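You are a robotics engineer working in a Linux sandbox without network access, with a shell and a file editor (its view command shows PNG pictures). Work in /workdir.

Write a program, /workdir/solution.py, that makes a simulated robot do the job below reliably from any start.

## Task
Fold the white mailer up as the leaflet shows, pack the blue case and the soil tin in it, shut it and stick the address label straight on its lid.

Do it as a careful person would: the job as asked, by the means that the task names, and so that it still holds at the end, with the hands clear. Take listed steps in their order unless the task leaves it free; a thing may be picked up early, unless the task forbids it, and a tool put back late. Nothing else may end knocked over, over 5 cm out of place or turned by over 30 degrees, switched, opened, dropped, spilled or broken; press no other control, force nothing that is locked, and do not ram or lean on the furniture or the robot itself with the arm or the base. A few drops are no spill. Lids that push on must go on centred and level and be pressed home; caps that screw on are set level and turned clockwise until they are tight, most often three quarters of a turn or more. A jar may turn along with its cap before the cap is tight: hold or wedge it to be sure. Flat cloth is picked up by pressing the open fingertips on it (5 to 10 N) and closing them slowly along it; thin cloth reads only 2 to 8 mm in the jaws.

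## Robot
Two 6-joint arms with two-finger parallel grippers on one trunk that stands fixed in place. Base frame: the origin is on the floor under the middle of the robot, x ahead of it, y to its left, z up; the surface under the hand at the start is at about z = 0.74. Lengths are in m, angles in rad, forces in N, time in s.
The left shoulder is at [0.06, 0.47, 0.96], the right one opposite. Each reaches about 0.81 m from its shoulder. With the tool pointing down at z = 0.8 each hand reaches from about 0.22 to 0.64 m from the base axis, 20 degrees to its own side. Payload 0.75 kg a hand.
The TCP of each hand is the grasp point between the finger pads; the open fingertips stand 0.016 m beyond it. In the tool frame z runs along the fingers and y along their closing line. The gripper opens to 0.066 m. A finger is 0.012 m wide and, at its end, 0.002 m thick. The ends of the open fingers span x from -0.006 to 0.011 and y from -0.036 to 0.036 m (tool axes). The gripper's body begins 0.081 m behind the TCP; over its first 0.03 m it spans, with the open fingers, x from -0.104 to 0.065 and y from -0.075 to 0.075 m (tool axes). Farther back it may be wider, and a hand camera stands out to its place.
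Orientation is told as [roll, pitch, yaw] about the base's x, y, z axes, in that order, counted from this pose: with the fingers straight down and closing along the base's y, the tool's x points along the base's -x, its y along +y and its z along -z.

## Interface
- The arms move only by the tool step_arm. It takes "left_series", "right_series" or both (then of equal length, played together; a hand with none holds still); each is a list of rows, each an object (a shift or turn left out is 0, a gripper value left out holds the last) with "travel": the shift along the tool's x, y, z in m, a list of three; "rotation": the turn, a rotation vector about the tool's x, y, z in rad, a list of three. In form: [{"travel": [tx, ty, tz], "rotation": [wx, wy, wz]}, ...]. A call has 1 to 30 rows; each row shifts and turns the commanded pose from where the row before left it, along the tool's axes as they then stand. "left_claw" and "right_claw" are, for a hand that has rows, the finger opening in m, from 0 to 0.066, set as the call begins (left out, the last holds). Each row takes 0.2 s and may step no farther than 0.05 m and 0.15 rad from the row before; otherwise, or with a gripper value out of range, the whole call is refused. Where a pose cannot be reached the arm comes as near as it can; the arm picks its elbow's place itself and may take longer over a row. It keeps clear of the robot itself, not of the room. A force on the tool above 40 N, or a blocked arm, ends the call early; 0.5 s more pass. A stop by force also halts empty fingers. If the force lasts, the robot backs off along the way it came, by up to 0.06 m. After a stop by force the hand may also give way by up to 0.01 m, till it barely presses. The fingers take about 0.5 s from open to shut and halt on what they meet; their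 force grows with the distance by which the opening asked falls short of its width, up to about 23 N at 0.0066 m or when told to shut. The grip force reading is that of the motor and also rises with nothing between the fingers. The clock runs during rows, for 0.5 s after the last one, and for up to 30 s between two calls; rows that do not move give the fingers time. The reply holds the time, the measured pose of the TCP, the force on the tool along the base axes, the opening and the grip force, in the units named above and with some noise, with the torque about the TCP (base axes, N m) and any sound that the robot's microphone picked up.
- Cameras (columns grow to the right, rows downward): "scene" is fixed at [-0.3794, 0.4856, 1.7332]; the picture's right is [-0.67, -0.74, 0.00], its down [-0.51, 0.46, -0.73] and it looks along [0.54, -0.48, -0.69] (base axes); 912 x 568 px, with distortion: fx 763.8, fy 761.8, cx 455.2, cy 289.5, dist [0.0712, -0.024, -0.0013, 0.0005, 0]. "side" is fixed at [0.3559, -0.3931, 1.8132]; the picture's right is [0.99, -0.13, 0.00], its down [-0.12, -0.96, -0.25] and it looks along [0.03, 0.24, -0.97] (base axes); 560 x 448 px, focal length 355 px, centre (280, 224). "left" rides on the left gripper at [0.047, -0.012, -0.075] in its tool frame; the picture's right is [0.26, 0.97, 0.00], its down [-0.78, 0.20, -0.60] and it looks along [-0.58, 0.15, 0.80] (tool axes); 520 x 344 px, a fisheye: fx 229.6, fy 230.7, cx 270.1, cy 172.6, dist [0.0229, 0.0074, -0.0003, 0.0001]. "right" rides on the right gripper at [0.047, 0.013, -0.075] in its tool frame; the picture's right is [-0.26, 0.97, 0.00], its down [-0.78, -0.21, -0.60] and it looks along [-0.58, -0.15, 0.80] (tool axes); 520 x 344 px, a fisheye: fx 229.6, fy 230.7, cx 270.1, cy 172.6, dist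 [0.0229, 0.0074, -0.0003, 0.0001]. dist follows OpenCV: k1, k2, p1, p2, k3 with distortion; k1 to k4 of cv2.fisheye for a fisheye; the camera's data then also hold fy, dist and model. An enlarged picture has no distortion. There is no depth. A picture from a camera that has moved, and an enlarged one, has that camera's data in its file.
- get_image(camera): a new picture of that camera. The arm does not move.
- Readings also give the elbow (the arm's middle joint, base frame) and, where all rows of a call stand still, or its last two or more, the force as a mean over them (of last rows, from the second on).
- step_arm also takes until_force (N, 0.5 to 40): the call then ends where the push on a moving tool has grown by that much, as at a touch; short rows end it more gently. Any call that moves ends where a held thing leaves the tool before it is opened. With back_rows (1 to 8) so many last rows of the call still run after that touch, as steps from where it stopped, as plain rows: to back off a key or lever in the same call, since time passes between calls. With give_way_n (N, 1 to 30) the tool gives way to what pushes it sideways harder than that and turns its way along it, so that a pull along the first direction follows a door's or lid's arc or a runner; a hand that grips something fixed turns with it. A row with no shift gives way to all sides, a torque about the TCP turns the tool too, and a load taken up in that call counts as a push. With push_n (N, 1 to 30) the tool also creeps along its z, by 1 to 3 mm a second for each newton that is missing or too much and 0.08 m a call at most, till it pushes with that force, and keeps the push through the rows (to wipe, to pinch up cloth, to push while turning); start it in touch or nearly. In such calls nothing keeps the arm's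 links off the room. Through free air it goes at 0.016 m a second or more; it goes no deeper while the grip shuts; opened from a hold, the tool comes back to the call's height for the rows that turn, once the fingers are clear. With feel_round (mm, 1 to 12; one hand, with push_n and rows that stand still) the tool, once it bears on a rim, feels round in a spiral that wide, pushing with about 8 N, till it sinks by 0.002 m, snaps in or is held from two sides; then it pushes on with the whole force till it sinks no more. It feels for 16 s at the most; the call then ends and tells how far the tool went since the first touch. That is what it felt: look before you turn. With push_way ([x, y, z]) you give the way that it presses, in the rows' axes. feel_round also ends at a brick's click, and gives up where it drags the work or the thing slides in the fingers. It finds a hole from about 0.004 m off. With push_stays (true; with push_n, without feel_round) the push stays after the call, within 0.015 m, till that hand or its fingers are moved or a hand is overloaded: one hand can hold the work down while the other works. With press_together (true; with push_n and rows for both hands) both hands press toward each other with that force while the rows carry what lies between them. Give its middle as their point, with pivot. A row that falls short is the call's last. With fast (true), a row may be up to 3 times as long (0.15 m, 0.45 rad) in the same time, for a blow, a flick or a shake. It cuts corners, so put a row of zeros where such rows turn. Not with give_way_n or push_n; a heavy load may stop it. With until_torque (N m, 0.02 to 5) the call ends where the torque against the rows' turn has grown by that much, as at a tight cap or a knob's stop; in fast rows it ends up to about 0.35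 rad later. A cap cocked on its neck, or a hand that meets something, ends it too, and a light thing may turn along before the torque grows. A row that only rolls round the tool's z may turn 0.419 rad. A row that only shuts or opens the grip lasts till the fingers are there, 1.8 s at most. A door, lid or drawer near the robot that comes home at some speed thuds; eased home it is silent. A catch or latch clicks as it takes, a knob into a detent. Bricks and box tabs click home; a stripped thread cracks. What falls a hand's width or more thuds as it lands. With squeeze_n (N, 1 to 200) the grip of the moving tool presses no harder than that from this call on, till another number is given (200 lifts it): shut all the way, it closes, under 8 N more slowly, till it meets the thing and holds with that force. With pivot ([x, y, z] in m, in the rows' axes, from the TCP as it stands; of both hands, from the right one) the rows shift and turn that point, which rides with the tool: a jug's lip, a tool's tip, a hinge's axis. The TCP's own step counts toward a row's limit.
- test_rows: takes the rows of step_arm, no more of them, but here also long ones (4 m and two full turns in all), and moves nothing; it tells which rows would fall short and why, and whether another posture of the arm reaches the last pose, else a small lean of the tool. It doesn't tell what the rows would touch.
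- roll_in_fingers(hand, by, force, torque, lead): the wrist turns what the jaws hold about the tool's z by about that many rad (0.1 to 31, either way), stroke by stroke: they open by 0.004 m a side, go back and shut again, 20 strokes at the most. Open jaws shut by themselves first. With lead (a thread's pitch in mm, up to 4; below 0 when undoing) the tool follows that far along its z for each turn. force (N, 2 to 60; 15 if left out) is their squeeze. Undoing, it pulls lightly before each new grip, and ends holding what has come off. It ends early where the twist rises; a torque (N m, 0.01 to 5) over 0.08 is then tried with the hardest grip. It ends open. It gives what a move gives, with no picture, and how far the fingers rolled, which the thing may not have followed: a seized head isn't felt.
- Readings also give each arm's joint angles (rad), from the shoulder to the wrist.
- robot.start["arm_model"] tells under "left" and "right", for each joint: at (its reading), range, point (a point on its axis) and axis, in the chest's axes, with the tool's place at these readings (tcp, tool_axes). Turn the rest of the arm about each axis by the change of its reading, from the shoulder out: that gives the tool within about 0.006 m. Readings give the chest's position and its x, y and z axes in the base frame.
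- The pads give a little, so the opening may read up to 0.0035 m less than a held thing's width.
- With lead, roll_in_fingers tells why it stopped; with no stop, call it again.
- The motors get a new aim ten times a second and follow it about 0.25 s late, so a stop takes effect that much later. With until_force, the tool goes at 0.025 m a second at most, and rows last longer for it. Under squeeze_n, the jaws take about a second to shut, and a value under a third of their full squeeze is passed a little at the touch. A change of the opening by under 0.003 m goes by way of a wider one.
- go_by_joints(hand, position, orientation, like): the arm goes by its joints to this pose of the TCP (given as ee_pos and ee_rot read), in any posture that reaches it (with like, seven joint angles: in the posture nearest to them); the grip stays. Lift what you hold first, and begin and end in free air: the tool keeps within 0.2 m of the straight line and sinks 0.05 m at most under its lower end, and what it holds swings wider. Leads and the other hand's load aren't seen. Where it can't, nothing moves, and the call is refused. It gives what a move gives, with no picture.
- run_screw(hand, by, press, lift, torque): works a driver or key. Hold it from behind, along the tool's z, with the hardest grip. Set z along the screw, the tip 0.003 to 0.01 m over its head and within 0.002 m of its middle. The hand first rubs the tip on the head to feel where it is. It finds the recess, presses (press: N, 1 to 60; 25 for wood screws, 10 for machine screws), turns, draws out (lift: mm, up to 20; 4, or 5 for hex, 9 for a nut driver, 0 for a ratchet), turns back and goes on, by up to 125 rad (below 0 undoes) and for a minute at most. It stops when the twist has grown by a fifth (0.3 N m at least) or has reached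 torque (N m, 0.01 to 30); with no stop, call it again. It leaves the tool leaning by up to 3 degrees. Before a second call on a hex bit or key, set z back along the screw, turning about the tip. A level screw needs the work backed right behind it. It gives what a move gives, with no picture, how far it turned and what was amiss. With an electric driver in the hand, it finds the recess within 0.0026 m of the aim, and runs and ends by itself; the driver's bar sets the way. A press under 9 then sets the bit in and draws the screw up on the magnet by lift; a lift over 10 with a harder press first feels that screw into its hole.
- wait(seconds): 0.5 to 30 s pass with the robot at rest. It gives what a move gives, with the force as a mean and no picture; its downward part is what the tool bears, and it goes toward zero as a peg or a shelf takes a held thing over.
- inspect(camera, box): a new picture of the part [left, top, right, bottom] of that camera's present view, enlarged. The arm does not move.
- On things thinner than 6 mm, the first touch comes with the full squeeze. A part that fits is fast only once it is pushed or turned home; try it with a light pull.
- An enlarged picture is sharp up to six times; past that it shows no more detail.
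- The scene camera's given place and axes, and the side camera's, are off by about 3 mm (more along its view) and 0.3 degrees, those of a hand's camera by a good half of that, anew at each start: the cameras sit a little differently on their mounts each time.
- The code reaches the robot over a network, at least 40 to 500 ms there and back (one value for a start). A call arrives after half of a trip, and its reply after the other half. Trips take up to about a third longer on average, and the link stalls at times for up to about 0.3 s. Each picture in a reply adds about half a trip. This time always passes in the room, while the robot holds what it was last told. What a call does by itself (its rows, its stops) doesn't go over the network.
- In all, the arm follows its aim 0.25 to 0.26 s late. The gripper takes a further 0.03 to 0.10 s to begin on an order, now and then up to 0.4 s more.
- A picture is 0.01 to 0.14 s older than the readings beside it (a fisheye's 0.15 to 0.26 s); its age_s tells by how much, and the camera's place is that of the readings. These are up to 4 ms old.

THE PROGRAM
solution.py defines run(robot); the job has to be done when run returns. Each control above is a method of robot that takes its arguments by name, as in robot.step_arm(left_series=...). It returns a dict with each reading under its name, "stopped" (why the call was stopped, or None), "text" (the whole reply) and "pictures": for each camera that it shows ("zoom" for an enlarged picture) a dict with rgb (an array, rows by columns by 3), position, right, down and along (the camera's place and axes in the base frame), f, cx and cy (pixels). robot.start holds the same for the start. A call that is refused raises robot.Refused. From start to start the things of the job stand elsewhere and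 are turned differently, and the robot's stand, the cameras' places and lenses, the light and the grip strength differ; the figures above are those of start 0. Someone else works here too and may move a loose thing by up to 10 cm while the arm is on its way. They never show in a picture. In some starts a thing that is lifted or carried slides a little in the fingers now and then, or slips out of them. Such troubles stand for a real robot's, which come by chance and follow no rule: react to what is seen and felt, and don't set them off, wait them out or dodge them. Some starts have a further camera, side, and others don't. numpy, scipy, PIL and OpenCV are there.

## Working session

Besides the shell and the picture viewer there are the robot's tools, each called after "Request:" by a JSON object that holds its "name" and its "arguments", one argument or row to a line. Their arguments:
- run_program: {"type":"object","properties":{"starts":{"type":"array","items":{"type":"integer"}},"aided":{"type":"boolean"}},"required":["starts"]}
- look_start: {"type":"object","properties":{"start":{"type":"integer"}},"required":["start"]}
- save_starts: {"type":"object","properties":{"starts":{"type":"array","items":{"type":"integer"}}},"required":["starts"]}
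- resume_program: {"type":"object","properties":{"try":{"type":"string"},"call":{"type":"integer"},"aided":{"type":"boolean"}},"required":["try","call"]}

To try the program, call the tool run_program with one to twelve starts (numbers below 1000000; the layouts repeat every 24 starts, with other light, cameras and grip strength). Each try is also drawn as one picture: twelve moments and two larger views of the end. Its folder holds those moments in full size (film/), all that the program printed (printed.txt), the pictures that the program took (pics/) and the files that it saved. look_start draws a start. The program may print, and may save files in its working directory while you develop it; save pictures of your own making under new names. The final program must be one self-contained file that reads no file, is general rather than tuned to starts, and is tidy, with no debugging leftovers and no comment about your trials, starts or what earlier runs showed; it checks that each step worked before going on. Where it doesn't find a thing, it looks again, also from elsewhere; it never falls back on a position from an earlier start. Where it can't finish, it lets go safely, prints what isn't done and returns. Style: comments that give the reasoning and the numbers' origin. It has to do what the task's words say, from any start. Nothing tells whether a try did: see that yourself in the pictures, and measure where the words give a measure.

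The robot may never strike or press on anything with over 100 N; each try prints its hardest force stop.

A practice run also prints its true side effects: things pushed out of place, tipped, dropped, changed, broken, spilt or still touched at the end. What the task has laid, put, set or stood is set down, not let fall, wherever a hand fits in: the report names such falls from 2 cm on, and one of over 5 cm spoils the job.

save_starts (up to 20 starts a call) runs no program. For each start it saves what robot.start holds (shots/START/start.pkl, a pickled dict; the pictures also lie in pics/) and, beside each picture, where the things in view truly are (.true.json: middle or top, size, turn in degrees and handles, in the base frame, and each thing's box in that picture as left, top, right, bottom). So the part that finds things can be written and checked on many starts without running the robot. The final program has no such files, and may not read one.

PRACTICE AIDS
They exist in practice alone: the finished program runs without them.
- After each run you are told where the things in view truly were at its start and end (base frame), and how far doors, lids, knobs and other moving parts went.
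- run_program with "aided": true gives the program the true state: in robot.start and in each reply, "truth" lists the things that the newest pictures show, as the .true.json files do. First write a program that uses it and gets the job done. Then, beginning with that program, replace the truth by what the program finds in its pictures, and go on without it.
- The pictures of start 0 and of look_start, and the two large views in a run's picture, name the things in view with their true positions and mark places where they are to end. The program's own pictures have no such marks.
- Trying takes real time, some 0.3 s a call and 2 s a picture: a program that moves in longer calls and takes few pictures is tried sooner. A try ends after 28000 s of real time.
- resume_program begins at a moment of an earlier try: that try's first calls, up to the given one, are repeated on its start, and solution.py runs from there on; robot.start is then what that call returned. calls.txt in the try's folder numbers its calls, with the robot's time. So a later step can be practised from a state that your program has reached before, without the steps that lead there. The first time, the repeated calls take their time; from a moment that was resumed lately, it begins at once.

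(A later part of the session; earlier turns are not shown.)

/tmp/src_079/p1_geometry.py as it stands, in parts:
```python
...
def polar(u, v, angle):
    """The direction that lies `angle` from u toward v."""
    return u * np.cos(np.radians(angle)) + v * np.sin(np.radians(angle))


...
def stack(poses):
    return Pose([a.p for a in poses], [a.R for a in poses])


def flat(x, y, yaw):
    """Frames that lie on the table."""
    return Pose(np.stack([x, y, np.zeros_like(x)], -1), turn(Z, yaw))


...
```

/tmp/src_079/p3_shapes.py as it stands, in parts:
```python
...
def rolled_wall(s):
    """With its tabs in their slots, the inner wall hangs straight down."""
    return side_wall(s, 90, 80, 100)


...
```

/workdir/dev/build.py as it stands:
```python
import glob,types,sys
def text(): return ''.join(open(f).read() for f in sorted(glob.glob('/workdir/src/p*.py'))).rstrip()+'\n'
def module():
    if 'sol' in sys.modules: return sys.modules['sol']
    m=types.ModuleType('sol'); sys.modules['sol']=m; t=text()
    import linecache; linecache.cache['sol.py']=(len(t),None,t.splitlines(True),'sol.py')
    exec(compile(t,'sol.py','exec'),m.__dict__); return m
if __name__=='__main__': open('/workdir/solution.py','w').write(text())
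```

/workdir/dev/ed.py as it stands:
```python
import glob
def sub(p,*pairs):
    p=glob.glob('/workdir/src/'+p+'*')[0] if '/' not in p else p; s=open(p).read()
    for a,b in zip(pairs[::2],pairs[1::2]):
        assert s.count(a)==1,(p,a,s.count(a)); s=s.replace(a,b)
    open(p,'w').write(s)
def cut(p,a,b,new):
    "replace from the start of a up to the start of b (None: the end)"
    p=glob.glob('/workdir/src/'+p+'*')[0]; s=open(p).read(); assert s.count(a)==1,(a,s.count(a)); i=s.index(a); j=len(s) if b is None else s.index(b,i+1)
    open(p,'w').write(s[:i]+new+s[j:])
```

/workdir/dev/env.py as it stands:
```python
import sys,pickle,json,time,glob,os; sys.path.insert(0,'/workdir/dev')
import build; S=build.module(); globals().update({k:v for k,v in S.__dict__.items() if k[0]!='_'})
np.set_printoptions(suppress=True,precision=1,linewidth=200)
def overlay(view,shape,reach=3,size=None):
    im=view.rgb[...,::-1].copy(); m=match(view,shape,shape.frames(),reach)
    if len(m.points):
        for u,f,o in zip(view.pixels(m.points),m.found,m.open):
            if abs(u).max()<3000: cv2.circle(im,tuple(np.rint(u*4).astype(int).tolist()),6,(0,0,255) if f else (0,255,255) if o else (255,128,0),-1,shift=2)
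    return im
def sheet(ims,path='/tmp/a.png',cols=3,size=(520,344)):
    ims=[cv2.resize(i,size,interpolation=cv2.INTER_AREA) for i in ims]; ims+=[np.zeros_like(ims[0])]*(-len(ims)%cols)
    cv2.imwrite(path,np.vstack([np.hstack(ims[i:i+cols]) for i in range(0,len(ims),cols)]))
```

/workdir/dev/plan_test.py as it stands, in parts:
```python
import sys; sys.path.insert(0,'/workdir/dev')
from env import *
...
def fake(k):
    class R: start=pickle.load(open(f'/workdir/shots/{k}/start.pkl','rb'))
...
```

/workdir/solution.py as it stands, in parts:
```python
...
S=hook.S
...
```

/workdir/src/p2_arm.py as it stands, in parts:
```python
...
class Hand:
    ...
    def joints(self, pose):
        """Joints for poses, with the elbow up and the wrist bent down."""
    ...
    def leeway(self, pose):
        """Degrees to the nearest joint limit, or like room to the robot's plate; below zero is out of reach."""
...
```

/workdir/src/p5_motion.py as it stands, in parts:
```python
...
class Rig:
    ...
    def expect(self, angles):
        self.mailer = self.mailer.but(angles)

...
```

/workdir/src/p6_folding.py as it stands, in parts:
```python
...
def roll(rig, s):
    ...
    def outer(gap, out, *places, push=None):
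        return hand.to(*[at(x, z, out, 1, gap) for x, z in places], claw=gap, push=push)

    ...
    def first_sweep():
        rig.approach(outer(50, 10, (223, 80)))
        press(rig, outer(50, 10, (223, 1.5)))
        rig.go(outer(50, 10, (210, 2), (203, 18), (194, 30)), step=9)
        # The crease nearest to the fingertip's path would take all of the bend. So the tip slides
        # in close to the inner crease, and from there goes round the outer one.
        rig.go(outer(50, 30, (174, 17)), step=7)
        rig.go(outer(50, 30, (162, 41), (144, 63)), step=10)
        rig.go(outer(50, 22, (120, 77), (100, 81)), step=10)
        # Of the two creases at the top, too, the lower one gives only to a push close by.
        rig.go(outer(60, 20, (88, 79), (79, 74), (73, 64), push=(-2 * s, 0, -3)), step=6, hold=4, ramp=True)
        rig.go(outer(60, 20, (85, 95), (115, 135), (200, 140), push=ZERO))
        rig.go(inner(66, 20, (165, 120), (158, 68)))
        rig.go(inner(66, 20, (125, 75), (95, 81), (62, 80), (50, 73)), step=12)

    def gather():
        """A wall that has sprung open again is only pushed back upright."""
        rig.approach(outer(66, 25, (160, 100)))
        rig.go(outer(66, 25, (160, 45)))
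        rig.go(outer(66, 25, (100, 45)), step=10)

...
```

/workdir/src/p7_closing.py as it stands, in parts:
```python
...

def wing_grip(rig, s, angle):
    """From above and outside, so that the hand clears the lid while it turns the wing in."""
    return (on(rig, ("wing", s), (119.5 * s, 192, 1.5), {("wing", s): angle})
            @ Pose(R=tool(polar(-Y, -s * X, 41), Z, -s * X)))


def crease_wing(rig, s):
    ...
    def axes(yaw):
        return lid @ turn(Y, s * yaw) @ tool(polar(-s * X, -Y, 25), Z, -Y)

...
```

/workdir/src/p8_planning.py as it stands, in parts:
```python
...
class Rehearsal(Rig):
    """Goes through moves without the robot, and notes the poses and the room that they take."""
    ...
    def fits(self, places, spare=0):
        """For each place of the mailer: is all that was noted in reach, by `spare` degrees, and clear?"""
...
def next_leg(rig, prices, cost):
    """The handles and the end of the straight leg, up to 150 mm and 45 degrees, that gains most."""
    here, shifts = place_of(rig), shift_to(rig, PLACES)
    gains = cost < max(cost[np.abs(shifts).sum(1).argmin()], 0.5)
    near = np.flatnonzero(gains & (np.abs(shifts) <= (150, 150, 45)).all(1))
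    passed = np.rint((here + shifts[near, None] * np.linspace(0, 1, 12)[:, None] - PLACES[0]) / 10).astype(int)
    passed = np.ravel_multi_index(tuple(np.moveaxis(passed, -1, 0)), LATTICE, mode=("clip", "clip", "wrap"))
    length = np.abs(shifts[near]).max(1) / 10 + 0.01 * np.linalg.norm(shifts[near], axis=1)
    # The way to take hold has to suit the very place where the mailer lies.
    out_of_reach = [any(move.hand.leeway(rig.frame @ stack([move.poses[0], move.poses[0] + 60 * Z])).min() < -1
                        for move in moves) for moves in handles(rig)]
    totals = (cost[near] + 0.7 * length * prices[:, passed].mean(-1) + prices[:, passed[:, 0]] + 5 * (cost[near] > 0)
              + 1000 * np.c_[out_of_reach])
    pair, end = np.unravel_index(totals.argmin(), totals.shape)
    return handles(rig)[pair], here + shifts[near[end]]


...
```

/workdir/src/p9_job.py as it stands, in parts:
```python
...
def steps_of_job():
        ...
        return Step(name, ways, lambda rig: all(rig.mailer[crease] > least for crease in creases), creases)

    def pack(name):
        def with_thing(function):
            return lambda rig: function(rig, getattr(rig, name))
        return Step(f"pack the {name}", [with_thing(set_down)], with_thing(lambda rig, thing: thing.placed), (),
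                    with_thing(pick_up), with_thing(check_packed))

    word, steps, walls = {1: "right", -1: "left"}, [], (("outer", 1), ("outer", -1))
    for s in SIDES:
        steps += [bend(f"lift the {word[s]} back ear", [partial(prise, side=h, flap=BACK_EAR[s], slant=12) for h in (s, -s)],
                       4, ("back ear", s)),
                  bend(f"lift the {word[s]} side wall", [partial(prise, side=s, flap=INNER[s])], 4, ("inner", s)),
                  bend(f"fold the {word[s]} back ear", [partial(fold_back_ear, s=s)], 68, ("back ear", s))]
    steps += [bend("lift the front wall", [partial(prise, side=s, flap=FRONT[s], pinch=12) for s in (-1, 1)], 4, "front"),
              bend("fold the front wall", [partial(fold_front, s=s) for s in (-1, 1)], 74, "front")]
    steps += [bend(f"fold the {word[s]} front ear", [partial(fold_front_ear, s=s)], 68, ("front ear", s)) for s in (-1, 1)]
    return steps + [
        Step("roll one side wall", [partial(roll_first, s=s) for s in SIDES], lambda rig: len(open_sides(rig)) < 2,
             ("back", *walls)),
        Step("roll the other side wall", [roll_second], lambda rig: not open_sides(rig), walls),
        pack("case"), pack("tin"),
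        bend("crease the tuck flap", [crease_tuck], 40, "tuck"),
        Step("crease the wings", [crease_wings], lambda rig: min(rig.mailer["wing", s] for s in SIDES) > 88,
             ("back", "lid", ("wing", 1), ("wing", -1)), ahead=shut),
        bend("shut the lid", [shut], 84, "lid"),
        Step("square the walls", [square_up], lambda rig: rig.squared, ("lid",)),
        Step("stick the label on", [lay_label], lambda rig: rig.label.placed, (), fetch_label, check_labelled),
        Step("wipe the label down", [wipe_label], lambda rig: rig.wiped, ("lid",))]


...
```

```bash
cd /workdir; python - <<'EOF'
import sys; sys.path.insert(0,'/workdir/dev')
from ed import *
sub('p8','move.hand.leeway(rig.frame @ stack([move.poses[0], move.poses[0] + 60 * Z])).min() < -1','move.hand.leeway(flat(*here) @ stack([move.poses[0], move.poses[0] + 60 * Z])).min() < -1')
sub('p7','polar(-s * X, -Y, 25)','polar(-s * X, -Y, VT)','def wing_grip(','VT = 25\n\n\ndef wing_grip(')
EOF
cat > dev/lim.py <<'EOF'
import sys; sys.path.insert(0,'/workdir/dev')
from plan_test import *
P=PLACES[(abs(PLACES[:,2]+90)<=40)]; fr=flat(*P.T)
def show(r,*fns,verbose=True,**st):
    m0=r.mailer; r.expect(st); t=Rehearsal(r)
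    for fn in fns: fn(t)
    r.mailer=m0
    L=np.array([h.leeway(fr@p) for h,p in t.poses.values()]); m=L.min(0); b=m.argmax(); f=t.fits(P)
    print(P[b],round(m[b],1),'reach',(m>0).sum(),'fits',f.sum(),'fits>3',(f&(m>3)).sum(), P[f][m[f].argmax()] if f.any() else '')
    if verbose:
        bad=L<=0; only=(bad&(bad.sum(0)<=3)).sum(1)
        for i in np.argsort(-only)[:6]:
            h,p=list(t.poses.values())[i]; j=np.flatnonzero(bad[i]&(bad.sum(0)<=3))
            if len(j): print('   ',h.name,p.p.round(),p.R[:,2].round(2),only[i],P[j[len(j)//2]],np.degrees(h.joints(fr[j[len(j)//2]]@p)).round())
TRAY={**rolled_wall(1),**rolled_wall(-1),'front':84,'back':84,'tuck':54,**{(e,s):90 for e in('front ear','back ear') for s in SIDES}}
EARS={'front':84,**{(e,s):85 for e in('front ear','back ear') for s in SIDES},**{('inner',s):10 for s in SIDES}}
EOF
cat > /tmp/t2.py <<'EOF'
import sys; sys.path.insert(0,'/workdir/dev')
from lim import *
r=fake(20); r.expect(EARS)
for s in SIDES: show(r,partial(roll_first,s=s))
for k in (2,6,17,13):
    r=fake(k); r.expect(TRAY)
    for S.VT in (25,30,35,40): print(k,S.VT,end=' '); show(r,crease_wings,shut,verbose=False)
EOF
python /tmp/t2.py
```

```text
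[330 130 -90] 5.1 reach 59 fits 0 fits>3 0 
    right [151. -14.  30.] [-0.5  0.1 -0.9] 117 [370 130 -80] [  46.   40.   90.   40.   34. -176.]
    right [147. -14.  38.] [-0.5  0.1 -0.9] 102 [370 120 -80] [  46.   39.   91.   40.   34. -176.]
    right [139. -14.  54.] [-0.5  0.1 -0.9] 84 [360 120 -80] [  48.   36.   92.   38.   35. -172.]
    right [127. -14.  69.] [-0.5  0.1 -0.9] 43 [350  10 -90] [ 44.  20. 119.  50.  24. 179.]
    right [156. -14.  32.] [-0.4  0.1 -0.9] 40 [350  30 -90] [  45.   25.  118.   44.   21. -175.]
    right [ 79. -13.  20.] [ 0.   0.1 -1. ] 24 [390 130 -90] [  60.   69.   28.   -4.   81. -119.]
[ 330 -140  -90] 5.0 reach 62 fits 0 fits>3 0 
    left [-151.  -14.   30.] [ 0.5  0.1 -0.9] 120 [370 -30 -80] [ -47.   25.  123.  -69.   13. -171.]
    left [-147.  -14.   38.] [ 0.5  0.1 -0.9] 105 [370 -30 -80] [ -47.   24.  122.  -62.   14. -178.]
    left [-139.  -14.   54.] [ 0.5  0.1 -0.9] 87 [360  10 -80] [ -45.   17.  128.  -64.   15. -174.]
    left [-127.  -14.   69.] [ 0.5  0.1 -0.9] 42 [350 -10 -90] [ -44.   20.  119.  -50.   24. -179.]
    left [-156.  -14.   32.] [ 0.4  0.1 -0.9] 40 [350   0 -90] [ -41.   23.  123.  -49.   21. -175.]
    left [-79. -13.  20.] [-0.   0.1 -1. ] 27 [ 380 -130  -80] [-63.  66.  34.   5.  79. 106.]
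2 25 [430   0 -90] 9.8 reach 157 fits 0 fits>3 0 
2 30 [430   0 -90] 9.8 reach 156 fits 1 fits>3 0 [450 -30 -90]
2 35 [430   0 -90] 9.8 reach 127 fits 28 fits>3 12 [440  10 -90]
2 40 [430   0 -90] 9.8 reach 74 fits 15 fits>3 8 [440   0 -90]
6 25 [430   0 -90] 9.8 reach 156 fits 0 fits>3 0 
6 30 [430   0 -90] 9.8 reach 155 fits 7 fits>3 3 [420 -60 -80]
6 35 [430   0 -90] 9.8 reach 127 fits 31 fits>3 13 [420 -40 -90]
6 40 [430   0 -90] 9.8 reach 74 fits 31 fits>3 14 [420 -40 -90]
17 25 [430   0 -90] 9.8 reach 157 fits 13 fits>3 8 [420 -40 -90]
17 30 [430   0 -90] 9.8 reach 155 fits 24 fits>3 16 [430 -20 -90]
17 35 [430   0 -90] 9.8 reach 127 fits 73 fits>3 41 [430   0 -90]
17 40 [430   0 -90] 9.8 reach 74 fits 49 fits>3 38 [430   0 -90]
13 25 [430  20 -90] 9.8 reach 157 fits 15 fits>3 7 [ 420   40 -100]
13 30 [430  20 -90] 9.8 reach 155 fits 15 fits>3 8 [ 420   40 -100]
13 35 [430  20 -90] 9.8 reach 127 fits 12 fits>3 5 [410  40 -90]
13 40 [430  20 -90] 9.8 reach 74 fits 7 fits>3 2 [410  40 -90]
```

```bash
cd /workdir; python - <<'EOF'
import sys; sys.path.insert(0,'/workdir/dev')
from ed import *
sub('p7','polar(-s * X, -Y, VT)','polar(-s * X, -Y, 35)','VT = 25\n\n\n','')
sub('p6','outer(50, 30, (174, 17))','outer(50, 16, (174, 17))','''        rig.go(outer(50, 30, (162, 41), (144, 63)), step=10)
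        rig.go(outer(50, 22, (120, 77), (100, 81)), step=10)
''','''        rig.go(outer(50, 16, (162, 41), (144, 63), (120, 77), (100, 81)), step=10)
''','outer(66, 25, (160, 100))','outer(66, 20, (160, 100))','outer(66, 25, (160, 45))','outer(66, 20, (160, 45))','outer(66, 25, (100, 45))','outer(66, 20, (100, 45))')
EOF
cat > /tmp/t2.py <<'EOF'
import sys; sys.path.insert(0,'/workdir/dev')
from lim import *
r=fake(20); r.expect(EARS)
for s in SIDES: show(r,partial(roll_first,s=s))
for k in range(24):
    r=fake(k); r.expect(EARS); print(k)
    for s in SIDES: show(r,partial(roll_first,s=s),verbose=False)
EOF
python /tmp/t2.py | awk 'NR<15{print;next}{printf "%s | ",$0; if(NR%3==2)print ""}'
```

```text
[350  60 -90] 13.0 reach 301 fits 62 fits>3 45 [340  40 -90]
    right [190. -12.  57.] [-0.3  0.1 -0.9] 56 [370  50 -80] [  38.   27.  105.   26.   37. -172.]
    right [ 79. -13.  20.] [-0.   0.1 -1. ] 44 [ 400  120 -100] [  61.   67.   32.   -5.   79. -109.]
    right [ 84. -13.  13.] [-0.   0.1 -1. ] 32 [400 120 -80] [  57.   68.   32.   -4.   77. -132.]
    right [179. -12.  59.] [-0.3  0.1 -0.9] 22 [370 -20 -90] [  35.   17.  122.   30.   28. -170.]
    right [193. -12.  83.] [-0.3  0.1 -0.9] 21 [380 -20 -90] [  32.   14.  121.   27.   33. -170.]
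    right [197. -13.   6.] [-0.2  0.1 -1. ] 17 [ 350   50 -100] [  54.   27.  117.   -0.   25. -117.]
[350 -60 -90] 13.1 reach 304 fits 26 fits>3 19 [340 -30 -90]
    left [-190.  -12.   57.] [ 0.3  0.1 -0.9] 57 [370  10 -90] [-35.  18. 122. -30.  28. 171.]
    left [-79. -13.  20.] [ 0.   0.1 -1. ] 44 [ 400 -130  -90] [-60.  73.  20.   4.  85. 120.]
    left [-84. -13.  13.] [ 0.   0.1 -1. ] 31 [ 400 -130  -90] [-59.  70.  28.   4.  80. 120.]
    left [-179.  -12.   59.] [ 0.3  0.1 -0.9] 25 [ 370  -50 -100] [-39.  28. 104. -25.  37. 170.]
    left [-193.  -12.   83.] [ 0.3  0.1 -0.9] 23 [ 380  -50 -100] [-37.  25. 103. -24.  41. 171.]
    left [-197.  -13.    6.] [ 0.2  0.1 -1. ] 17 [350 -50 -80] [-54.  27. 117.   0.  25. 117.]
0 | [350  60 -90] 13.0 reach 303 fits 0 fits>3 0  | [350 -60 -90] 13.0 reach 303 fits 32 fits>3 23 [400 -80 -90] | 
1 | [350  60 -90] 13.0 reach 303 fits 13 fits>3 4 [ 370    0 -100] | [350 -60 -90] 13.0 reach 303 fits 119 fits>3 97 [350 -60 -90] | 
2 | [350  60 -90] 13.0 reach 303 fits 0 fits>3 0  | [350 -60 -90] 13.0 reach 303 fits 16 fits>3 9 [ 330 -130  -90] | 
3 | [350  60 -90] 13.1 reach 304 fits 145 fits>3 116 [350  60 -90] | [350 -60 -90] 13.1 reach 304 fits 172 fits>3 139 [350 -60 -90] | 
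4 | [350  60 -90] 13.0 reach 303 fits 222 fits>3 155 [350  60 -90] | [350 -60 -90] 13.0 reach 303 fits 3 fits>3 1 [320   0 -90] | 
5 | [350  60 -90] 13.1 reach 304 fits 0 fits>3 0  | [350 -60 -90] 13.0 reach 303 fits 49 fits>3 40 [350 -80 -90] | 
6 | [350  60 -90] 13.1 reach 304 fits 4 fits>3 1 [320   0 -90] | [350 -60 -90] 13.0 reach 303 fits 141 fits>3 107 [350 -60 -90] | 
7 | [350  60 -90] 13.0 reach 303 fits 70 fits>3 56 [350  40 -90] | [350 -60 -90] 13.0 reach 304 fits 35 fits>3 22 [370 -20 -80] | 
8 | [350  60 -90] 13.0 reach 303 fits 0 fits>3 0  | [350 -60 -90] 13.0 reach 303 fits 123 fits>3 74 [350 -90 -90] | 
9 | [350  60 -90] 13.0 reach 303 fits 0 fits>3 0  | [350 -60 -90] 13.0 reach 303 fits 164 fits>3 108 [350 -80 -90] | 
10 | [350  60 -90] 13.0 reach 303 fits 282 fits>3 197 [350  60 -90] | [350 -60 -90] 13.0 reach 303 fits 24 fits>3 14 [370 -20 -80] | 
11 | [350  60 -90] 13.0 reach 302 fits 177 fits>3 139 [350  60 -90] | [350 -60 -90] 13.1 reach 302 fits 80 fits>3 65 [350 -60 -90] | 
12 | [350  60 -90] 13.0 reach 303 fits 27 fits>3 17 [ 370   20 -100] | [350 -60 -90] 13.0 reach 303 fits 135 fits>3 110 [350 -60 -90] | 
13 | [350  60 -90] 13.0 reach 304 fits 22 fits>3 22 [340  90 -90] | [350 -60 -90] 13.0 reach 303 fits 0 fits>3 0  | 
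14 | [350  60 -90] 13.0 reach 303 fits 140 fits>3 114 [350  60 -90] | [350 -60 -90] 13.0 reach 303 fits 59 fits>3 44 [350 -40 -90] | 
15 | [350  60 -90] 13.1 reach 303 fits 301 fits>3 210 [350  60 -90] | [350 -60 -90] 13.0 reach 300 fits 43 fits>3 30 [340 -40 -90] | 
16 | [350  60 -90] 13.0 reach 302 fits 83 fits>3 70 [350  60 -90] | [350 -60 -90] 13.0 reach 303 fits 25 fits>3 8 [330 -10 -90] | 
17 | [350  60 -90] 13.0 reach 303 fits 0 fits>3 0  | [350 -60 -90] 13.0 reach 303 fits 11 fits>3 7 [ 330 -130  -90] | 
18 | [350  60 -90] 13.0 reach 303 fits 0 fits>3 0  | [350 -60 -90] 13.0 reach 304 fits 72 fits>3 43 [ 340 -100  -90] | 
19 | [350  60 -90] 13.0 reach 303 fits 40 fits>3 34 [350  50 -90] | [350 -60 -90] 13.0 reach 303 fits 98 fits>3 81 [350 -60 -90] | 
20 | [350  60 -90] 13.0 reach 301 fits 62 fits>3 45 [340  40 -90] | [350 -60 -90] 13.1 reach 304 fits 26 fits>3 19 [340 -30 -90] | 
21 | [350  60 -90] 13.0 reach 300 fits 59 fits>3 43 [340  30 -90] | [350 -60 -90] 13.1 reach 304 fits 29 fits>3 18 [370 -20 -80] | 
22 | [350  60 -90] 13.0 reach 303 fits 54 fits>3 43 [350  40 -90] | [350 -60 -90] 13.0 reach 303 fits 26 fits>3 23 [370 -20 -80] | 
23 | [350  60 -90] 13.0 reach 303 fits 5 fits>3 2 [ 370    0 -100] | [350 -60 -90] 13.0 reach 303 fits 30 fits>3 27 [350 -60 -90] | 
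```

```bash
cd /workdir; python - <<'EOF'
import sys; sys.path.insert(0,'/workdir/dev')
from ed import *
sub('p9','''        Step("crease the wings", [crease_wings], lambda rig: min(rig.mailer["wing", s] for s in SIDES) > 88,
             ("back", "lid", ("wing", 1), ("wing", -1)), ahead=shut),''','''        Step("crease the wings and the lid", [crease_wings],
             lambda rig: rig.mailer["lid"] > 10 and min(rig.mailer[wing] for wing in wings) > 72,
             ("back", "lid", *wings), ahead=shut),''','''    word, steps, walls = {1: "right", -1: "left"}, [], (("outer", 1), ("outer", -1))
''','''    word, steps = {1: "right", -1: "left"}, []
    walls, wings = ([(name, s) for s in SIDES] for name in ("outer", "wing"))
''')
EOF
cat > solution.py <<'EOF'
import sys; sys.path.insert(0,'/workdir/dev')
import hook
def run(robot): hook.run(robot,trust=True,tries=2,until=1300)
EOF
(python dev/plan_test.py 0 6 > /tmp/pa.txt 2>&1 & python dev/mock.py 20 > /tmp/pb.txt 2>&1; wait); cat /tmp/p[ab].txt
```

```text
0: [439 -110 46] |0 >[440 -110 40] >[440 -140 10] >[400 -100 -30] >[390 -90 -40] >[380 -80 -40] >[370 -40 -50] >[360 -50 -60] >[350 -60 -70] >[330 -70 -90] |3 >[290 -120 -90] w3 |4 >[330 -90 -100] >[360 -90 -80] w6 |7 >[380 -60 -90] |10 >[340 -100 -100] w10 |11 >[420 20 -100] |17 >[320 -30 -90] 20s
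6: [351 -84 -96] |3 >[350 -10 -70] w6 w7 |8 >[320 -10 -90] w10 |11 COST112 >[350 -10 -120] >[440 -20 -110] |15 >[410 -20 -80] |19 >[400 20 -90] 13s
4 t9 pics 0 lift the right back ear [340. -15. -93.]
13 t29 pics 3 lift the right side wall [340. -15. -93.]
22 t46 pics 6 fold the right back ear [340. -15. -93.]
38 t77 pics 10 lift the left back ear [340. -15. -93.]
56 t116 pics 17 lift the left side wall [360.  10. -80.]
65 t132 pics 20 fold the left back ear [360.  10. -80.]
81 t167 pics 24 lift the front wall [360.  10. -80.]
90 t186 pics 27 fold the front wall [360.  10. -80.]
107 t233 pics 31 fold the left front ear [360.  10. -80.]
122 t267 pics 35 fold the right front ear [360.  10. -80.]
137 t301 pics 39 roll one side wall [360.  10. -80.]
195 t416 pics 53 roll the other side wall [330. -30. -90.]
       roll_first:1325>raise_back:1215 hands 11
       roll_first:1327>roll:1291>tuck_in:1274 hands 11
249 t514 pics 68 pack the case [400.  20. -90.]
       make_room:1863>slide:1825>arrive:893 left body-card 1
       make_room:1863>slide:1826>let_go:1316 left body-card 1
       make_room:1863>slide:1826>let_go:1317 left body-card 2
264 t548 pics 77 pack the tin [400.  20. -90.]
       set_down:1422>press:1048 right body-card 11
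       set_down:1422>press:1049 right body-card 10
       set_down:1424 right body-card 10
       set_down:1425>lift:1057 right body-card 11
280 t592 pics 86 crease the tuck flap [400.  20. -90.]
296 t629 pics 90 crease the wings and the lid [400.  20. -90.]
       crease_tuck:1447 right body-card 7
       crease_tuck:1448 right body-card 8
342 t740 pics 98 shut the lid [400.  10. -80.]
       crease_wings:1518 left body-ground 11
355 t774 pics 102 square the walls [400.  10. -80.]
       shut:1548>arrive:893 left body-card 6
       shut:1554 left body-card 4
364 t799 pics 106 stick the label on [400.  10. -80.]
383 t850 pics 113 wipe the label down [400.  10. -80.]
417 908.7000000000014 116 {}
```

Request:
{"name": "run_program", "arguments": {
  "starts": [14,6,3,20],
  "aided": true
}}

```text
start 14: the program ran to its end; ended at 488 s after 309 calls; force stops 0; side effects: none; picture: runs/083_start14/film.png
truly, at the start (base frame, m): white mailer middle [0.324, 0.005, 0.741], turned -89.0 degrees; blue case middle [0.468, -0.297, 0.757], turned 19.0 degrees; white mailer inside top [0.328, 0.005, 0.743], turned -89.0 degrees; soil tin middle [0.494, -0.37, 0.757], turned 19.0 degrees; address label middle [0.312, 0.359, 0.815], turned -76.0 degrees; white mailer left outer wall middle [0.322, 0.127, 0.741], turned to -0.0 degrees (shut 90.0, open 0.0); white mailer left back ear middle [0.409, 0.122, 0.741], turned to 0.0 degrees (shut 90.0, open 0.0); white mailer back wall middle [0.412, 0.006, 0.741], turned to -0.0 degrees (shut 90.0, open 0.0); white mailer left wall top middle [0.322, 0.16, 0.741], turned to 0.0 degrees (shut 90.0, open 0.0); white mailer left front ear middle [0.235, 0.12, 0.741], turned to -0.0 degrees (shut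 90.0, open 0.0); white mailer front wall middle [0.236, 0.003, 0.741], turned to 0.0 degrees (shut 90.0, open 0.0); white mailer left inner wall middle [0.321, 0.191, 0.741], turned to 0.0 degrees (shut 90.0, open 0.0); white mailer left lid wing middle [0.498, 0.111, 0.741], turned to 0.0 degrees (shut 90.0, open 0.0); white mailer lid middle [0.498, 0.007, 0.741], turned to -0.0 degrees (shut 90.0, open 0.0); white mailer right outer wall middle [0.325, -0.118, 0.741], turned to -0.0 degrees (shut 90.0, open 0.0); white mailer right back ear middle [0.412, -0.11, 0.741], turned to 0.0 degrees (shut 90.0, open 0.0)
truly, at the end (base frame, m): white mailer middle [0.402, -0.029, 0.741], turned -89.0 degrees; blue case middle [0.468, -0.297, 0.757], turned 19.0 degrees; white mailer inside top [0.406, -0.029, 0.743], turned -89.0 degrees; soil tin middle [0.494, -0.37, 0.757], turned 19.0 degrees; address label middle [0.312, 0.359, 0.815], turned -76.0 degrees; white mailer left lid wing middle [0.474, 0.075, 0.857], turned to -0.7 degrees (shut 90.0, open 0.0); white mailer right lid wing middle [0.476, -0.132, 0.857], turned to 0.1 degrees (shut 90.0, open 0.0); white mailer left wall top middle [0.401, 0.061, 0.8], turned to 80.9 degrees (shut 90.0, open 0.0); white mailer right inner wall middle [0.404, -0.215, 0.747], turned to 8.9 degrees (shut 90.0, open 0.0); white mailer left outer wall middle [0.401, 0.064, 0.771], turned to 89.5 degrees (shut 90.0, open 0.0); white mailer right wall top middle [0.404, -0.184, 0.742], turned to 0.3 degrees (shut 90.0, open 0.0); white mailer right front ear middle [0.367, -0.122, 0.772], turned to 85.2 degrees (shut 90.0, open 0.0); white mailer left inner wall middle [0.401, 0.057, 0.772], turned to 98.3 degrees (shut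 90.0, open 0.0); white mailer left back ear middle [0.437, 0.061, 0.772], turned to 89.5 degrees (shut 90.0, open 0.0); white mailer right back ear middle [0.439, -0.12, 0.772], turned to 87.6 degrees (shut 90.0, open 0.0); white mailer left front ear middle [0.365, 0.061, 0.772], turned to 89.5 degrees (shut 90.0, open 0.0)
truly, parts that move: white mailer left outer wall turns from 90 (shut) to 0 (open) degrees: -0 at the start, -0.2 to 90.5 on the way, 89.5 at the end; white mailer left back ear turns from 90 (shut) to 0 (open) degrees: 0 at the start, 0 to 165.8 on the way, 89.5 at the end; white mailer back wall turns from 90 (shut) to 0 (open) degrees: -0 at the start, -0.1 to 88.3 on the way, 83.5 at the end; white mailer left wall top turns from 90 (shut) to 0 (open) degrees: 0 at the start, 0 to 81 on the way, 80.9 at the end; white mailer left front ear turns from 90 (shut) to 0 (open) degrees: -0 at the start, -3.9 to 150.2 on the way, 89.5 at the end; white mailer front wall turns from 90 (shut) to 0 (open) degrees: 0 at the start, 0 to 136.5 on the way, 83.8 at the end; white mailer left inner wall turns from 90 (shut) to 0 (open) degrees: 0 at the start, 0 to 109.9 on the way, 98.3 at the end; white mailer left lid wing turns from 90 (shut) to 0 (open) degrees: 0 at the start, -0.8 to 0.2 on the way, -0.7 at the end
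Traceback (most recent call last):
  File "/workdir/dev/hook.py", line 125, in run
    S.run(spy)
    ~~~~~^^^^^
  File "sol.py", line 2027, in run
    work(rig, steps)
    ~~~~^^^^^^^^^^^^
  File "sol.py", line 2009, in work
    review(rig, step)
    ~~~~~~^^^^^^^^^^^
  File "sol.py", line 1988, in review
    rig.look(*step.creases, hands=rig.hands.values())
    ~~~~~~~~^^^^^^^^^^^^^^^^^^^^^^^^^^^^^^^^^^^^^^^^^
  File "/workdir/dev/hook.py", line 78, in _look
    dump('look',prior=prior,creases=creases,got=r.mailer,hands=k.get('hands'))
    ~~~~^^^^^^^^^^^^^^^^^^^^^^^^^^^^^^^^^^^^^^^^^^^^^^^^^^^^^^^^^^^^^^^^^^^^^^
  File "/workdir/dev/hook.py", line 72, in dump
    def dump(kind,**k): pickle.dump(dict(k,views=spy.views,T=spy.T,place=spy.place(),things=spy.things,n=spy.n),open(f'{kind}{spy.n}.pkl','wb'))
                        ~~~~~~~~~~~^^^^^^^^^^^^^^^^^^^^^^^^^^^^^^^^^^^^^^^^^^^^^^^^^^^^^^^^^^^^^^^^^^^^^^^^^^^^^^^^^^^^^^^^^^^^^^^^^^^^^^^^^^^^^
TypeError: cannot pickle 'dict_values' object

END calls 309 t 487 pics 91 lO=90 lBE=90 BW=84 lR=81 lFE=90 FW=84 lI=98 rBE=88 rI=9 rFE=85

start 6: the program ran to its end; ended at 280 s after 187 calls; force stops 0; side effects: none; picture: runs/083_start6/film.png
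truly, at the start (base frame, m): white mailer middle [0.351, -0.084, 0.741], turned -96.0 degrees; blue case middle [0.528, -0.396, 0.757], turned 166.0 degrees; white mailer inside top [0.355, -0.084, 0.743], turned -96.0 degrees; soil tin middle [0.547, -0.32, 0.757], turned 166.0 degrees; address label middle [0.388, 0.29, 0.815], turned -115.0 degrees; outgoing samples board middle [0.539, -0.349, 0.744], turned 166.0 degrees; white mailer right inner wall middle [0.333, -0.27, 0.741], turned to 0.0 degrees (shut 90.0, open 0.0); white mailer right wall top middle [0.336, -0.238, 0.741], turned to 0.0 degrees (shut 90.0, open 0.0); white mailer right back ear middle [0.426, -0.208, 0.741], turned to 0.0 degrees (shut 90.0, open 0.0); white mailer right outer wall middle [0.339, -0.206, 0.741], turned to -0.0 degrees (shut 90.0, open 0.0); white mailer left front ear middle [0.277, 0.04, 0.741], turned to -0.0 degrees (shut 90.0, open 0.0); white mailer right lid wing middle [0.516, -0.204, 0.741], turned to 0.0 degrees (shut 90.0, open 0.0); white mailer left outer wall middle [0.363, 0.038, 0.741], turned to -0.0 degrees (shut 90.0, open 0.0); white mailer front wall middle [0.264, -0.075, 0.741], turned to -0.0 degrees (shut 90.0, open 0.0); white mailer left wall top middle [0.367, 0.07, 0.741], turned to 0.0 degrees (shut 90.0, open 0.0); white mailer left inner wall middle [0.37, 0.102, 0.741], turned to 0.0 degrees (shut 90.0, open 0.0)
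truly, at the end (base frame, m): white mailer middle [0.357, -0.012, 0.742], turned -71.0 degrees; blue case middle [0.528, -0.396, 0.757], turned 166.0 degrees; white mailer inside top [0.36, -0.011, 0.743], turned -71.0 degrees; soil tin middle [0.547, -0.32, 0.757], turned 166.0 degrees; address label middle [0.388, 0.29, 0.815], turned -115.0 degrees; label feeder middle [0.425, 0.273, 0.777], turned -115.0 degrees; white mailer right inner wall middle [0.418, -0.188, 0.747], turned to 9.1 degrees (shut 90.0, open 0.0); white mailer left inner wall middle [0.296, 0.164, 0.747], turned to 10.9 degrees (shut 90.0, open 0.0); white mailer right front ear middle [0.313, -0.15, 0.742], turned to 0.2 degrees (shut 90.0, open 0.0); white mailer right wall top middle [0.407, -0.159, 0.742], turned to 0.1 degrees (shut 90.0, open 0.0); outgoing samples board middle [0.539, -0.349, 0.744], turned 166.0 degrees; white mailer left wall top middle [0.306, 0.134, 0.742], turned to 0.1 degrees (shut 90.0, open 0.0); white mailer right outer wall middle [0.397, -0.128, 0.742], turned to 0.2 degrees (shut 90.0, open 0.0); white mailer left back ear middle [0.409, 0.102, 0.768], turned to 87.2 degrees (shut 90.0, open 0.0); white mailer left outer wall middle [0.317, 0.103, 0.742], turned to 0.1 degrees (shut 90.0, open 0.0); white mailer left lid wing middle [0.489, 0.143, 0.742], turned to 0.4 degrees (shut 90.0, open 0.0)
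truly, parts that move: white mailer right inner wall turns from 90 (shut) to 0 (open) degrees: 0 at the start, 0 to 31 on the way, 9.1 at the end; white mailer right wall top turns from 90 (shut) to 0 (open) degrees: 0 at the start, 0 to 6.4 on the way, 0.1 at the end; white mailer right back ear turns from 90 (shut) to 0 (open) degrees: 0 at the start, 0 to 164.9 on the way, 85.1 at the end; white mailer right outer wall turns from 90 (shut) to 0 (open) degrees: -0 at the start, -0.2 to 0.3 on the way, 0.2 at the end; white mailer left front ear turns from 90 (shut) to 0 (open) degrees: -0 at the start, -0 to 0.6 on the way, 0.6 at the end; white mailer right lid wing turns from 90 (shut) to 0 (open) degrees: 0 at the start, 0 to 0.1 on the way, 0.1 at the end; white mailer left outer wall turns from 90 (shut) to 0 (open) degrees: -0 at the start, -0.2 to 0.7 on the way, 0.1 at the end; white mailer front wall turns from 90 (shut) to 0 (open) degrees: -0 at the start, -0 to 0.7 on the way, 0.2 at the end
Trying again to lift the front wall: the edge slipped from the fingertip.
== 171 t257 lift the front wall #2
Trying again to lift the front wall: the edge slipped from the fingertip.
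== 187 t280 lift the front wall #3
HALT at lift the front wall
END calls 187 t 280 pics 61 rI=9 rBE=85 lI=11 lBE=87

start 3: the program ran to its end; ended at 511 s after 322 calls; force stops 1, the hardest at 45 N; side effects: none; picture: runs/083_start3/film.png
truly, at the start (base frame, m): white mailer middle [0.341, -0.035, 0.741], turned -88.0 degrees; blue case middle [0.56, -0.356, 0.757], turned 145.0 degrees; white mailer inside top [0.345, -0.035, 0.743], turned -88.0 degrees; soil tin middle [0.605, -0.292, 0.757], turned 145.0 degrees; address label middle [0.365, 0.363, 0.815], turned -86.0 degrees; white mailer left outer wall middle [0.337, 0.087, 0.741], turned to -0.0 degrees (shut 90.0, open 0.0); white mailer left wall top middle [0.336, 0.12, 0.741], turned to 0.0 degrees (shut 90.0, open 0.0); white mailer left inner wall middle [0.335, 0.152, 0.741], turned to 0.0 degrees (shut 90.0, open 0.0); white mailer left back ear middle [0.424, 0.083, 0.741], turned to 0.0 degrees (shut 90.0, open 0.0); white mailer left front ear middle [0.251, 0.078, 0.741], turned to -0.0 degrees (shut 90.0, open 0.0); white mailer back wall middle [0.429, -0.033, 0.741], turned to -0.0 degrees (shut 90.0, open 0.0); white mailer front wall middle [0.253, -0.038, 0.741], turned to -0.0 degrees (shut 90.0, open 0.0); white mailer left lid wing middle [0.513, 0.073, 0.741], turned to 0.0 degrees (shut 90.0, open 0.0); white mailer lid middle [0.515, -0.03, 0.741], turned to -0.0 degrees (shut 90.0, open 0.0); white mailer right outer wall middle [0.344, -0.158, 0.741], turned to -0.0 degrees (shut 90.0, open 0.0); white mailer right back ear middle [0.431, -0.149, 0.741], turned to 0.0 degrees (shut 90.0, open 0.0)
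truly, at the end (base frame, m): white mailer middle [0.362, -0.031, 0.783], turned -100.0 degrees; blue case middle [0.56, -0.356, 0.757], turned 145.0 degrees; white mailer inside top [0.365, -0.032, 0.781], turned -100.0 degrees; soil tin middle [0.605, -0.292, 0.757], turned 145.0 degrees; address label middle [0.365, 0.363, 0.815], turned -86.0 degrees; white mailer left front ear middle [0.372, 0.061, 0.835], turned to 85.5 degrees (shut 90.0, open 0.0); white mailer left wall top middle [0.417, 0.096, 0.815], turned to 1.1 degrees (shut 90.0, open 0.0); white mailer left inner wall middle [0.433, 0.081, 0.835], turned to 70.6 degrees (shut 90.0, open 0.0); white mailer right inner wall middle [0.332, -0.215, 0.788], turned to 10.3 degrees (shut 90.0, open 0.0); white mailer right front ear middle [0.339, -0.12, 0.835], turned to 85.8 degrees (shut 90.0, open 0.0); white mailer right wall top middle [0.334, -0.183, 0.784], turned to 0.1 degrees (shut 90.0, open 0.0); white mailer left outer wall middle [0.397, 0.077, 0.798], turned to 48.0 degrees (shut 90.0, open 0.0); white mailer right outer wall middle [0.34, -0.151, 0.783], turned to 0.6 degrees (shut 90.0, open 0.0); white mailer right back ear middle [0.414, -0.134, 0.768], turned to 86.0 degrees (shut 90.0, open 0.0); white mailer front wall middle [0.334, -0.026, 0.849], turned to 75.8 degrees (shut 90.0, open 0.0); white mailer left back ear middle [0.447, 0.047, 0.768], turned to 86.3 degrees (shut 90.0, open 0.0)
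truly, parts that move: white mailer left outer wall turns from 90 (shut) to 0 (open) degrees: -0 at the start, -0.2 to 90 on the way, 48 at the end; white mailer left wall top turns from 90 (shut) to 0 (open) degrees: 0 at the start, -4.8 to 14.6 on the way, 1.1 at the end; white mailer left inner wall turns from 90 (shut) to 0 (open) degrees: 0 at the start, 0 to 123 on the way, 70.6 at the end; white mailer left back ear turns from 90 (shut) to 0 (open) degrees: 0 at the start, 0 to 166.1 on the way, 86.3 at the end; white mailer left front ear turns from 90 (shut) to 0 (open) degrees: -0 at the start, -12.8 to 150 on the way, 85.5 at the end; white mailer back wall turns from 90 (shut) to 0 (open) degrees: -0 at the start, -0.3 to 91.1 on the way, 44 at the end; white mailer front wall turns from 90 (shut) to 0 (open) degrees: -0 at the start, -0 to 140.9 on the way, 75.8 at the end; white mailer left lid wing turns from 90 (shut) to 0 (open) degrees: 0 at the start, -0.6 to 0.1 on the way, -0.6 at the end
   LOOK 381 -21 -93 FAILED err [-3.  12.7 -4.5] lO=90(78?) agree 96/835 cpu 8.0 WRONG
   LOOK 384 -33 -89 FAILED err [21.1 -3.4 11. ] BW=84(44?) rO=0(1) lO=90(48) agree 56/902 cpu 12.4 WRONG
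Traceback (most recent call last):
  File "/workdir/dev/hook.py", line 125, in run
    S.run(spy)
    ~~~~~^^^^^
  File "sol.py", line 2027, in run
    work(rig, steps)
    ~~~~^^^^^^^^^^^^
  File "sol.py", line 2009, in work
    review(rig, step)
    ~~~~~~^^^^^^^^^^^
  File "sol.py", line 1988, in review
    rig.look(*step.creases, hands=rig.hands.values())
    ~~~~~~~~^^^^^^^^^^^^^^^^^^^^^^^^^^^^^^^^^^^^^^^^^
  File "/workdir/dev/hook.py", line 78, in _look
    dump('look',prior=prior,creases=creases,got=r.mailer,hands=k.get('hands'))
    ~~~~^^^^^^^^^^^^^^^^^^^^^^^^^^^^^^^^^^^^^^^^^^^^^^^^^^^^^^^^^^^^^^^^^^^^^^
  File "/workdir/dev/hook.py", line 72, in dump
    def dump(kind,**k): pickle.dump(dict(k,views=spy.views,T=spy.T,place=spy.place(),things=spy.things,n=spy.n),open(f'{kind}{spy.n}.pkl','wb'))
                        ~~~~~~~~~~~^^^^^^^^^^^^^^^^^^^^^^^^^^^^^^^^^^^^^^^^^^^^^^^^^^^^^^^^^^^^^^^^^^^^^^^^^^^^^^^^^^^^^^^^^^^^^^^^^^^^^^^^^^^^^
TypeError: cannot pickle 'dict_values' object

END calls 322 t 510 pics 104 lO=48 lI=71 lBE=86 lFE=86 BW=44 FW=76 rBE=86 rI=10 rFE=86

start 20: the program ran to its end; ended at 321 s after 189 calls; force stops 0; side effects: none; picture: runs/083_start20/film.png
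truly, at the start (base frame, m): white mailer middle [0.34, -0.015, 0.741], turned -93.0 degrees; blue case middle [0.45, -0.315, 0.757], turned -54.0 degrees; white mailer inside top [0.344, -0.015, 0.743], turned -93.0 degrees; soil tin middle [0.387, -0.361, 0.757], turned -54.0 degrees; address label middle [0.348, 0.336, 0.815], turned -101.0 degrees; white mailer left outer wall middle [0.346, 0.108, 0.741], turned to -0.0 degrees (shut 90.0, open 0.0); white mailer right inner wall middle [0.332, -0.201, 0.741], turned to 0.0 degrees (shut 90.0, open 0.0); white mailer left wall top middle [0.347, 0.14, 0.741], turned to 0.0 degrees (shut 90.0, open 0.0); white mailer right wall top middle [0.333, -0.17, 0.741], turned to 0.0 degrees (shut 90.0, open 0.0); white mailer left front ear middle [0.259, 0.105, 0.741], turned to -0.0 degrees (shut 90.0, open 0.0); white mailer left back ear middle [0.432, 0.097, 0.741], turned to 0.0 degrees (shut 90.0, open 0.0); white mailer right outer wall middle [0.335, -0.137, 0.741], turned to -0.0 degrees (shut 90.0, open 0.0); white mailer left inner wall middle [0.348, 0.172, 0.741], turned to 0.0 degrees (shut 90.0, open 0.0); white mailer front wall middle [0.252, -0.011, 0.741], turned to -0.0 degrees (shut 90.0, open 0.0); white mailer back wall middle [0.428, -0.019, 0.741], turned to -0.0 degrees (shut 90.0, open 0.0); outgoing samples board middle [0.412, -0.343, 0.744], turned -54.0 degrees
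truly, at the end (base frame, m): white mailer middle [0.379, 0.003, 0.742], turned -79.0 degrees; blue case middle [0.45, -0.315, 0.757], turned -54.0 degrees; white mailer inside top [0.383, 0.003, 0.743], turned -79.0 degrees; soil tin middle [0.387, -0.361, 0.757], turned -54.0 degrees; address label middle [0.348, 0.336, 0.815], turned -101.0 degrees; label feeder middle [0.388, 0.328, 0.777], turned -101.0 degrees; outgoing samples board middle [0.412, -0.343, 0.744], turned -54.0 degrees; white mailer left inner wall middle [0.345, 0.186, 0.747], turned to 9.1 degrees (shut 90.0, open 0.0); white mailer right inner wall middle [0.413, -0.18, 0.747], turned to 9.3 degrees (shut 90.0, open 0.0); white mailer left wall top middle [0.351, 0.155, 0.742], turned to 0.6 degrees (shut 90.0, open 0.0); white mailer right wall top middle [0.408, -0.15, 0.742], turned to 0.7 degrees (shut 90.0, open 0.0); white mailer right front ear middle [0.315, -0.127, 0.742], turned to 0.0 degrees (shut 90.0, open 0.0); white mailer left outer wall middle [0.357, 0.123, 0.742], turned to 0.5 degrees (shut 90.0, open 0.0); white mailer right outer wall middle [0.402, -0.118, 0.742], turned to 0.2 degrees (shut 90.0, open 0.0); white mailer left back ear middle [0.448, 0.108, 0.768], turned to 87.2 degrees (shut 90.0, open 0.0); white mailer left front ear middle [0.273, 0.101, 0.742], turned to 0.0 degrees (shut 90.0, open 0.0)
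truly, parts that move: white mailer left outer wall turns from 90 (shut) to 0 (open) degrees: -0 at the start, -0.2 to 0.5 on the way, 0.5 at the end; white mailer right inner wall turns from 90 (shut) to 0 (open) degrees: 0 at the start, 0 to 28 on the way, 9.3 at the end; white mailer left wall top turns from 90 (shut) to 0 (open) degrees: 0 at the start, 0 to 8.2 on the way, 0.6 at the end; white mailer right wall top turns from 90 (shut) to 0 (open) degrees: 0 at the start, 0 to 9.9 on the way, 0.7 at the end; white mailer left front ear turns from 90 (shut) to 0 (open) degrees: -0 at the start, -0 to -0 on the way, 0 at the end; white mailer left back ear turns from 90 (shut) to 0 (open) degrees: 0 at the start, 0 to 166.6 on the way, 87.2 at the end; white mailer right outer wall turns from 90 (shut) to 0 (open) degrees: -0 at the start, -0.2 to 0.2 on the way, 0.2 at the end; white mailer left inner wall turns from 90 (shut) to 0 (open) degrees: 0 at the start, 0 to 29.8 on the way, 9.1 at the end
Trying again to lift the front wall: the edge slipped from the fingertip.
== 171 t291 lift the front wall #2
Trying again to lift the front wall: the edge slipped from the fingertip.
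== 189 t320 lift the front wall #3
HALT at lift the front wall
END calls 189 t 320 pics 61 rI=9 lBE=87 lI=9 rBE=87
```

```bash
cd /workdir; cat dev/tr.sh; grep -n "==\|SETBACK" runs/083_start6/trace.txt | tail -5; grep -A24 "== .* lift the front wall$" runs/083_start6/trace.txt | cut -c1-200; echo; grep -A14 "== 171" runs/083_start6/trace.txt | cut -c1-200
```

```text
#!/bin/bash
# tr.sh run from to : trace lines between two calls
f=$(ls -d /workdir/runs/$1*|head -1)/trace.txt
awk -v a=$2 -v b=$3 '{ if ($1 ~ /^[0-9]+$/) n=$1+0; if (n>=a && n<=b) print }' $f | grep -v "get_image\|inspect\|stops so far" | sed -E 's/[a-z_]+:[0-9]+>([a-z_]+:[0-9]+>[a-z_]+:[0-9]+ )/\1/; s/ \|\|$//' | cut -c1-${4:-190}
185:== 155 t234 lift the front wall
198:   SETBACK the edge slipped from the fingertip
206:== 171 t257 lift the front wall #2
219:   SETBACK the edge slipped from the fingertip
227:== 187 t280 lift the front wall #3
== 155 t234 lift the front wall
   way 1
156 t239 prise:1095>approach:1006>fly:923 |r 43 -88 40 e 1 0 -1 F 1 0 1 g66.0 ||
157 inspect scene
158 get_image right
   LOOK 358 -12 -71 err [-0.7 -0.  -0. ] agree 260/275 cpu 0.3
159 t240 prise:1095>approach:1010>arrive:893 |r 42 -88 40 e 0 0 -1 F -3 2 -2 g66.0 ||
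160 t241 prise:1096 |r 43 -89 6 e 1 -1 1 F 0 0 1 g66.0 ||
161 t242 prise:1097 |r 44 -91 1 e 2 -3 -1 F 5 -5 25 g65.3 ||
162 t244 prise:1098 |r 44 -87 1 e 2 -4 -1 F 4 -6 23 g57.8 ||
163 t246 prise:1099 |r 45 -77 13 e 3 2 -6 F -2 3 16 g39.4 ||
164 t247 prise:1101 |r 40 -78 23 e -2 1 1 F -3 4 -2 g47.6 ||
165 t250 prise:1102 |r 40 -89 58 e -2 -1 2 F -3 2 -1 g47.6 ||
   SETBACK the edge slipped from the fingertip
166 t251 back_off:1971>let_go:1316 |r 40 -89 59 e 0 0 1 F -2 3 -2 g61.5 ||
167 t252 back_off:1971>let_go:1317 |r 40 -93 112 e 0 -1 -1 F 0 1 -2 g61.5 ||
168 t255 back_off:1975>fly:923 |r 309 -136 191 e -1 0 1 F -1 3 0 g61.5 ||
169 t257 back_off:1975>fly:923 |l -352 91 190 e 0 0 0 F 3 2 0 g25.8 ||
170 inspect scene
171 inspect side
   LOOK 359 -12 -71 err [-0.  -0.  -0.1] FW=2(0?) agree 421/442 cpu 0.5
== 171 t257 lift the front wall #2
   way 1
172 t262 prise:1095>approach:1006>fly:923 |r 43 -89 41 e 1 -1 -1 F 3 -2 1 g65.6 ||
173 inspect scene

== 171 t257 lift the front wall #2
   way 1
172 t262 prise:1095>approach:1006>fly:923 |r 43 -89 41 e 1 -1 -1 F 3 -2 1 g65.6 ||
173 inspect scene
174 get_image right
   LOOK 358 -12 -71 err [-0.7  0.1  0.1] agree 263/275 cpu 0.4
175 t263 prise:1095>approach:1010>arrive:893 |r 42 -88 42 e 0 0 0 F 0 0 -2 g65.6 ||
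176 t264 prise:1096 |r 42 -89 6 e 0 -1 1 F -1 1 1 g65.6 ||
177 t265 prise:1097 |r 44 -91 1 e 2 -3 -1 F 5 -5 25 g64.9 ||
178 t267 prise:1098 |r 43 -88 1 e 1 -4 -1 F 3 -7 24 g57.8 ||
179 t269 prise:1099 |r 45 -77 13 e 3 2 -6 F -2 1 15 g39.1 || box 357 -12 -71
180 t270 prise:1101 |r 42 -78 21 e 0 1 -1 F -1 1 -1 g47.3 ||
181 t272 prise:1102 |r 40 -90 58 e -2 -2 1 F -3 3 -1 g47.3 ||
   SETBACK the edge slipped from the fingertip
182 t274 back_off:1971>let_go:1316 |r 40 -91 58 e 0 -1 0 F -2 1 -1 g61.2 ||
```

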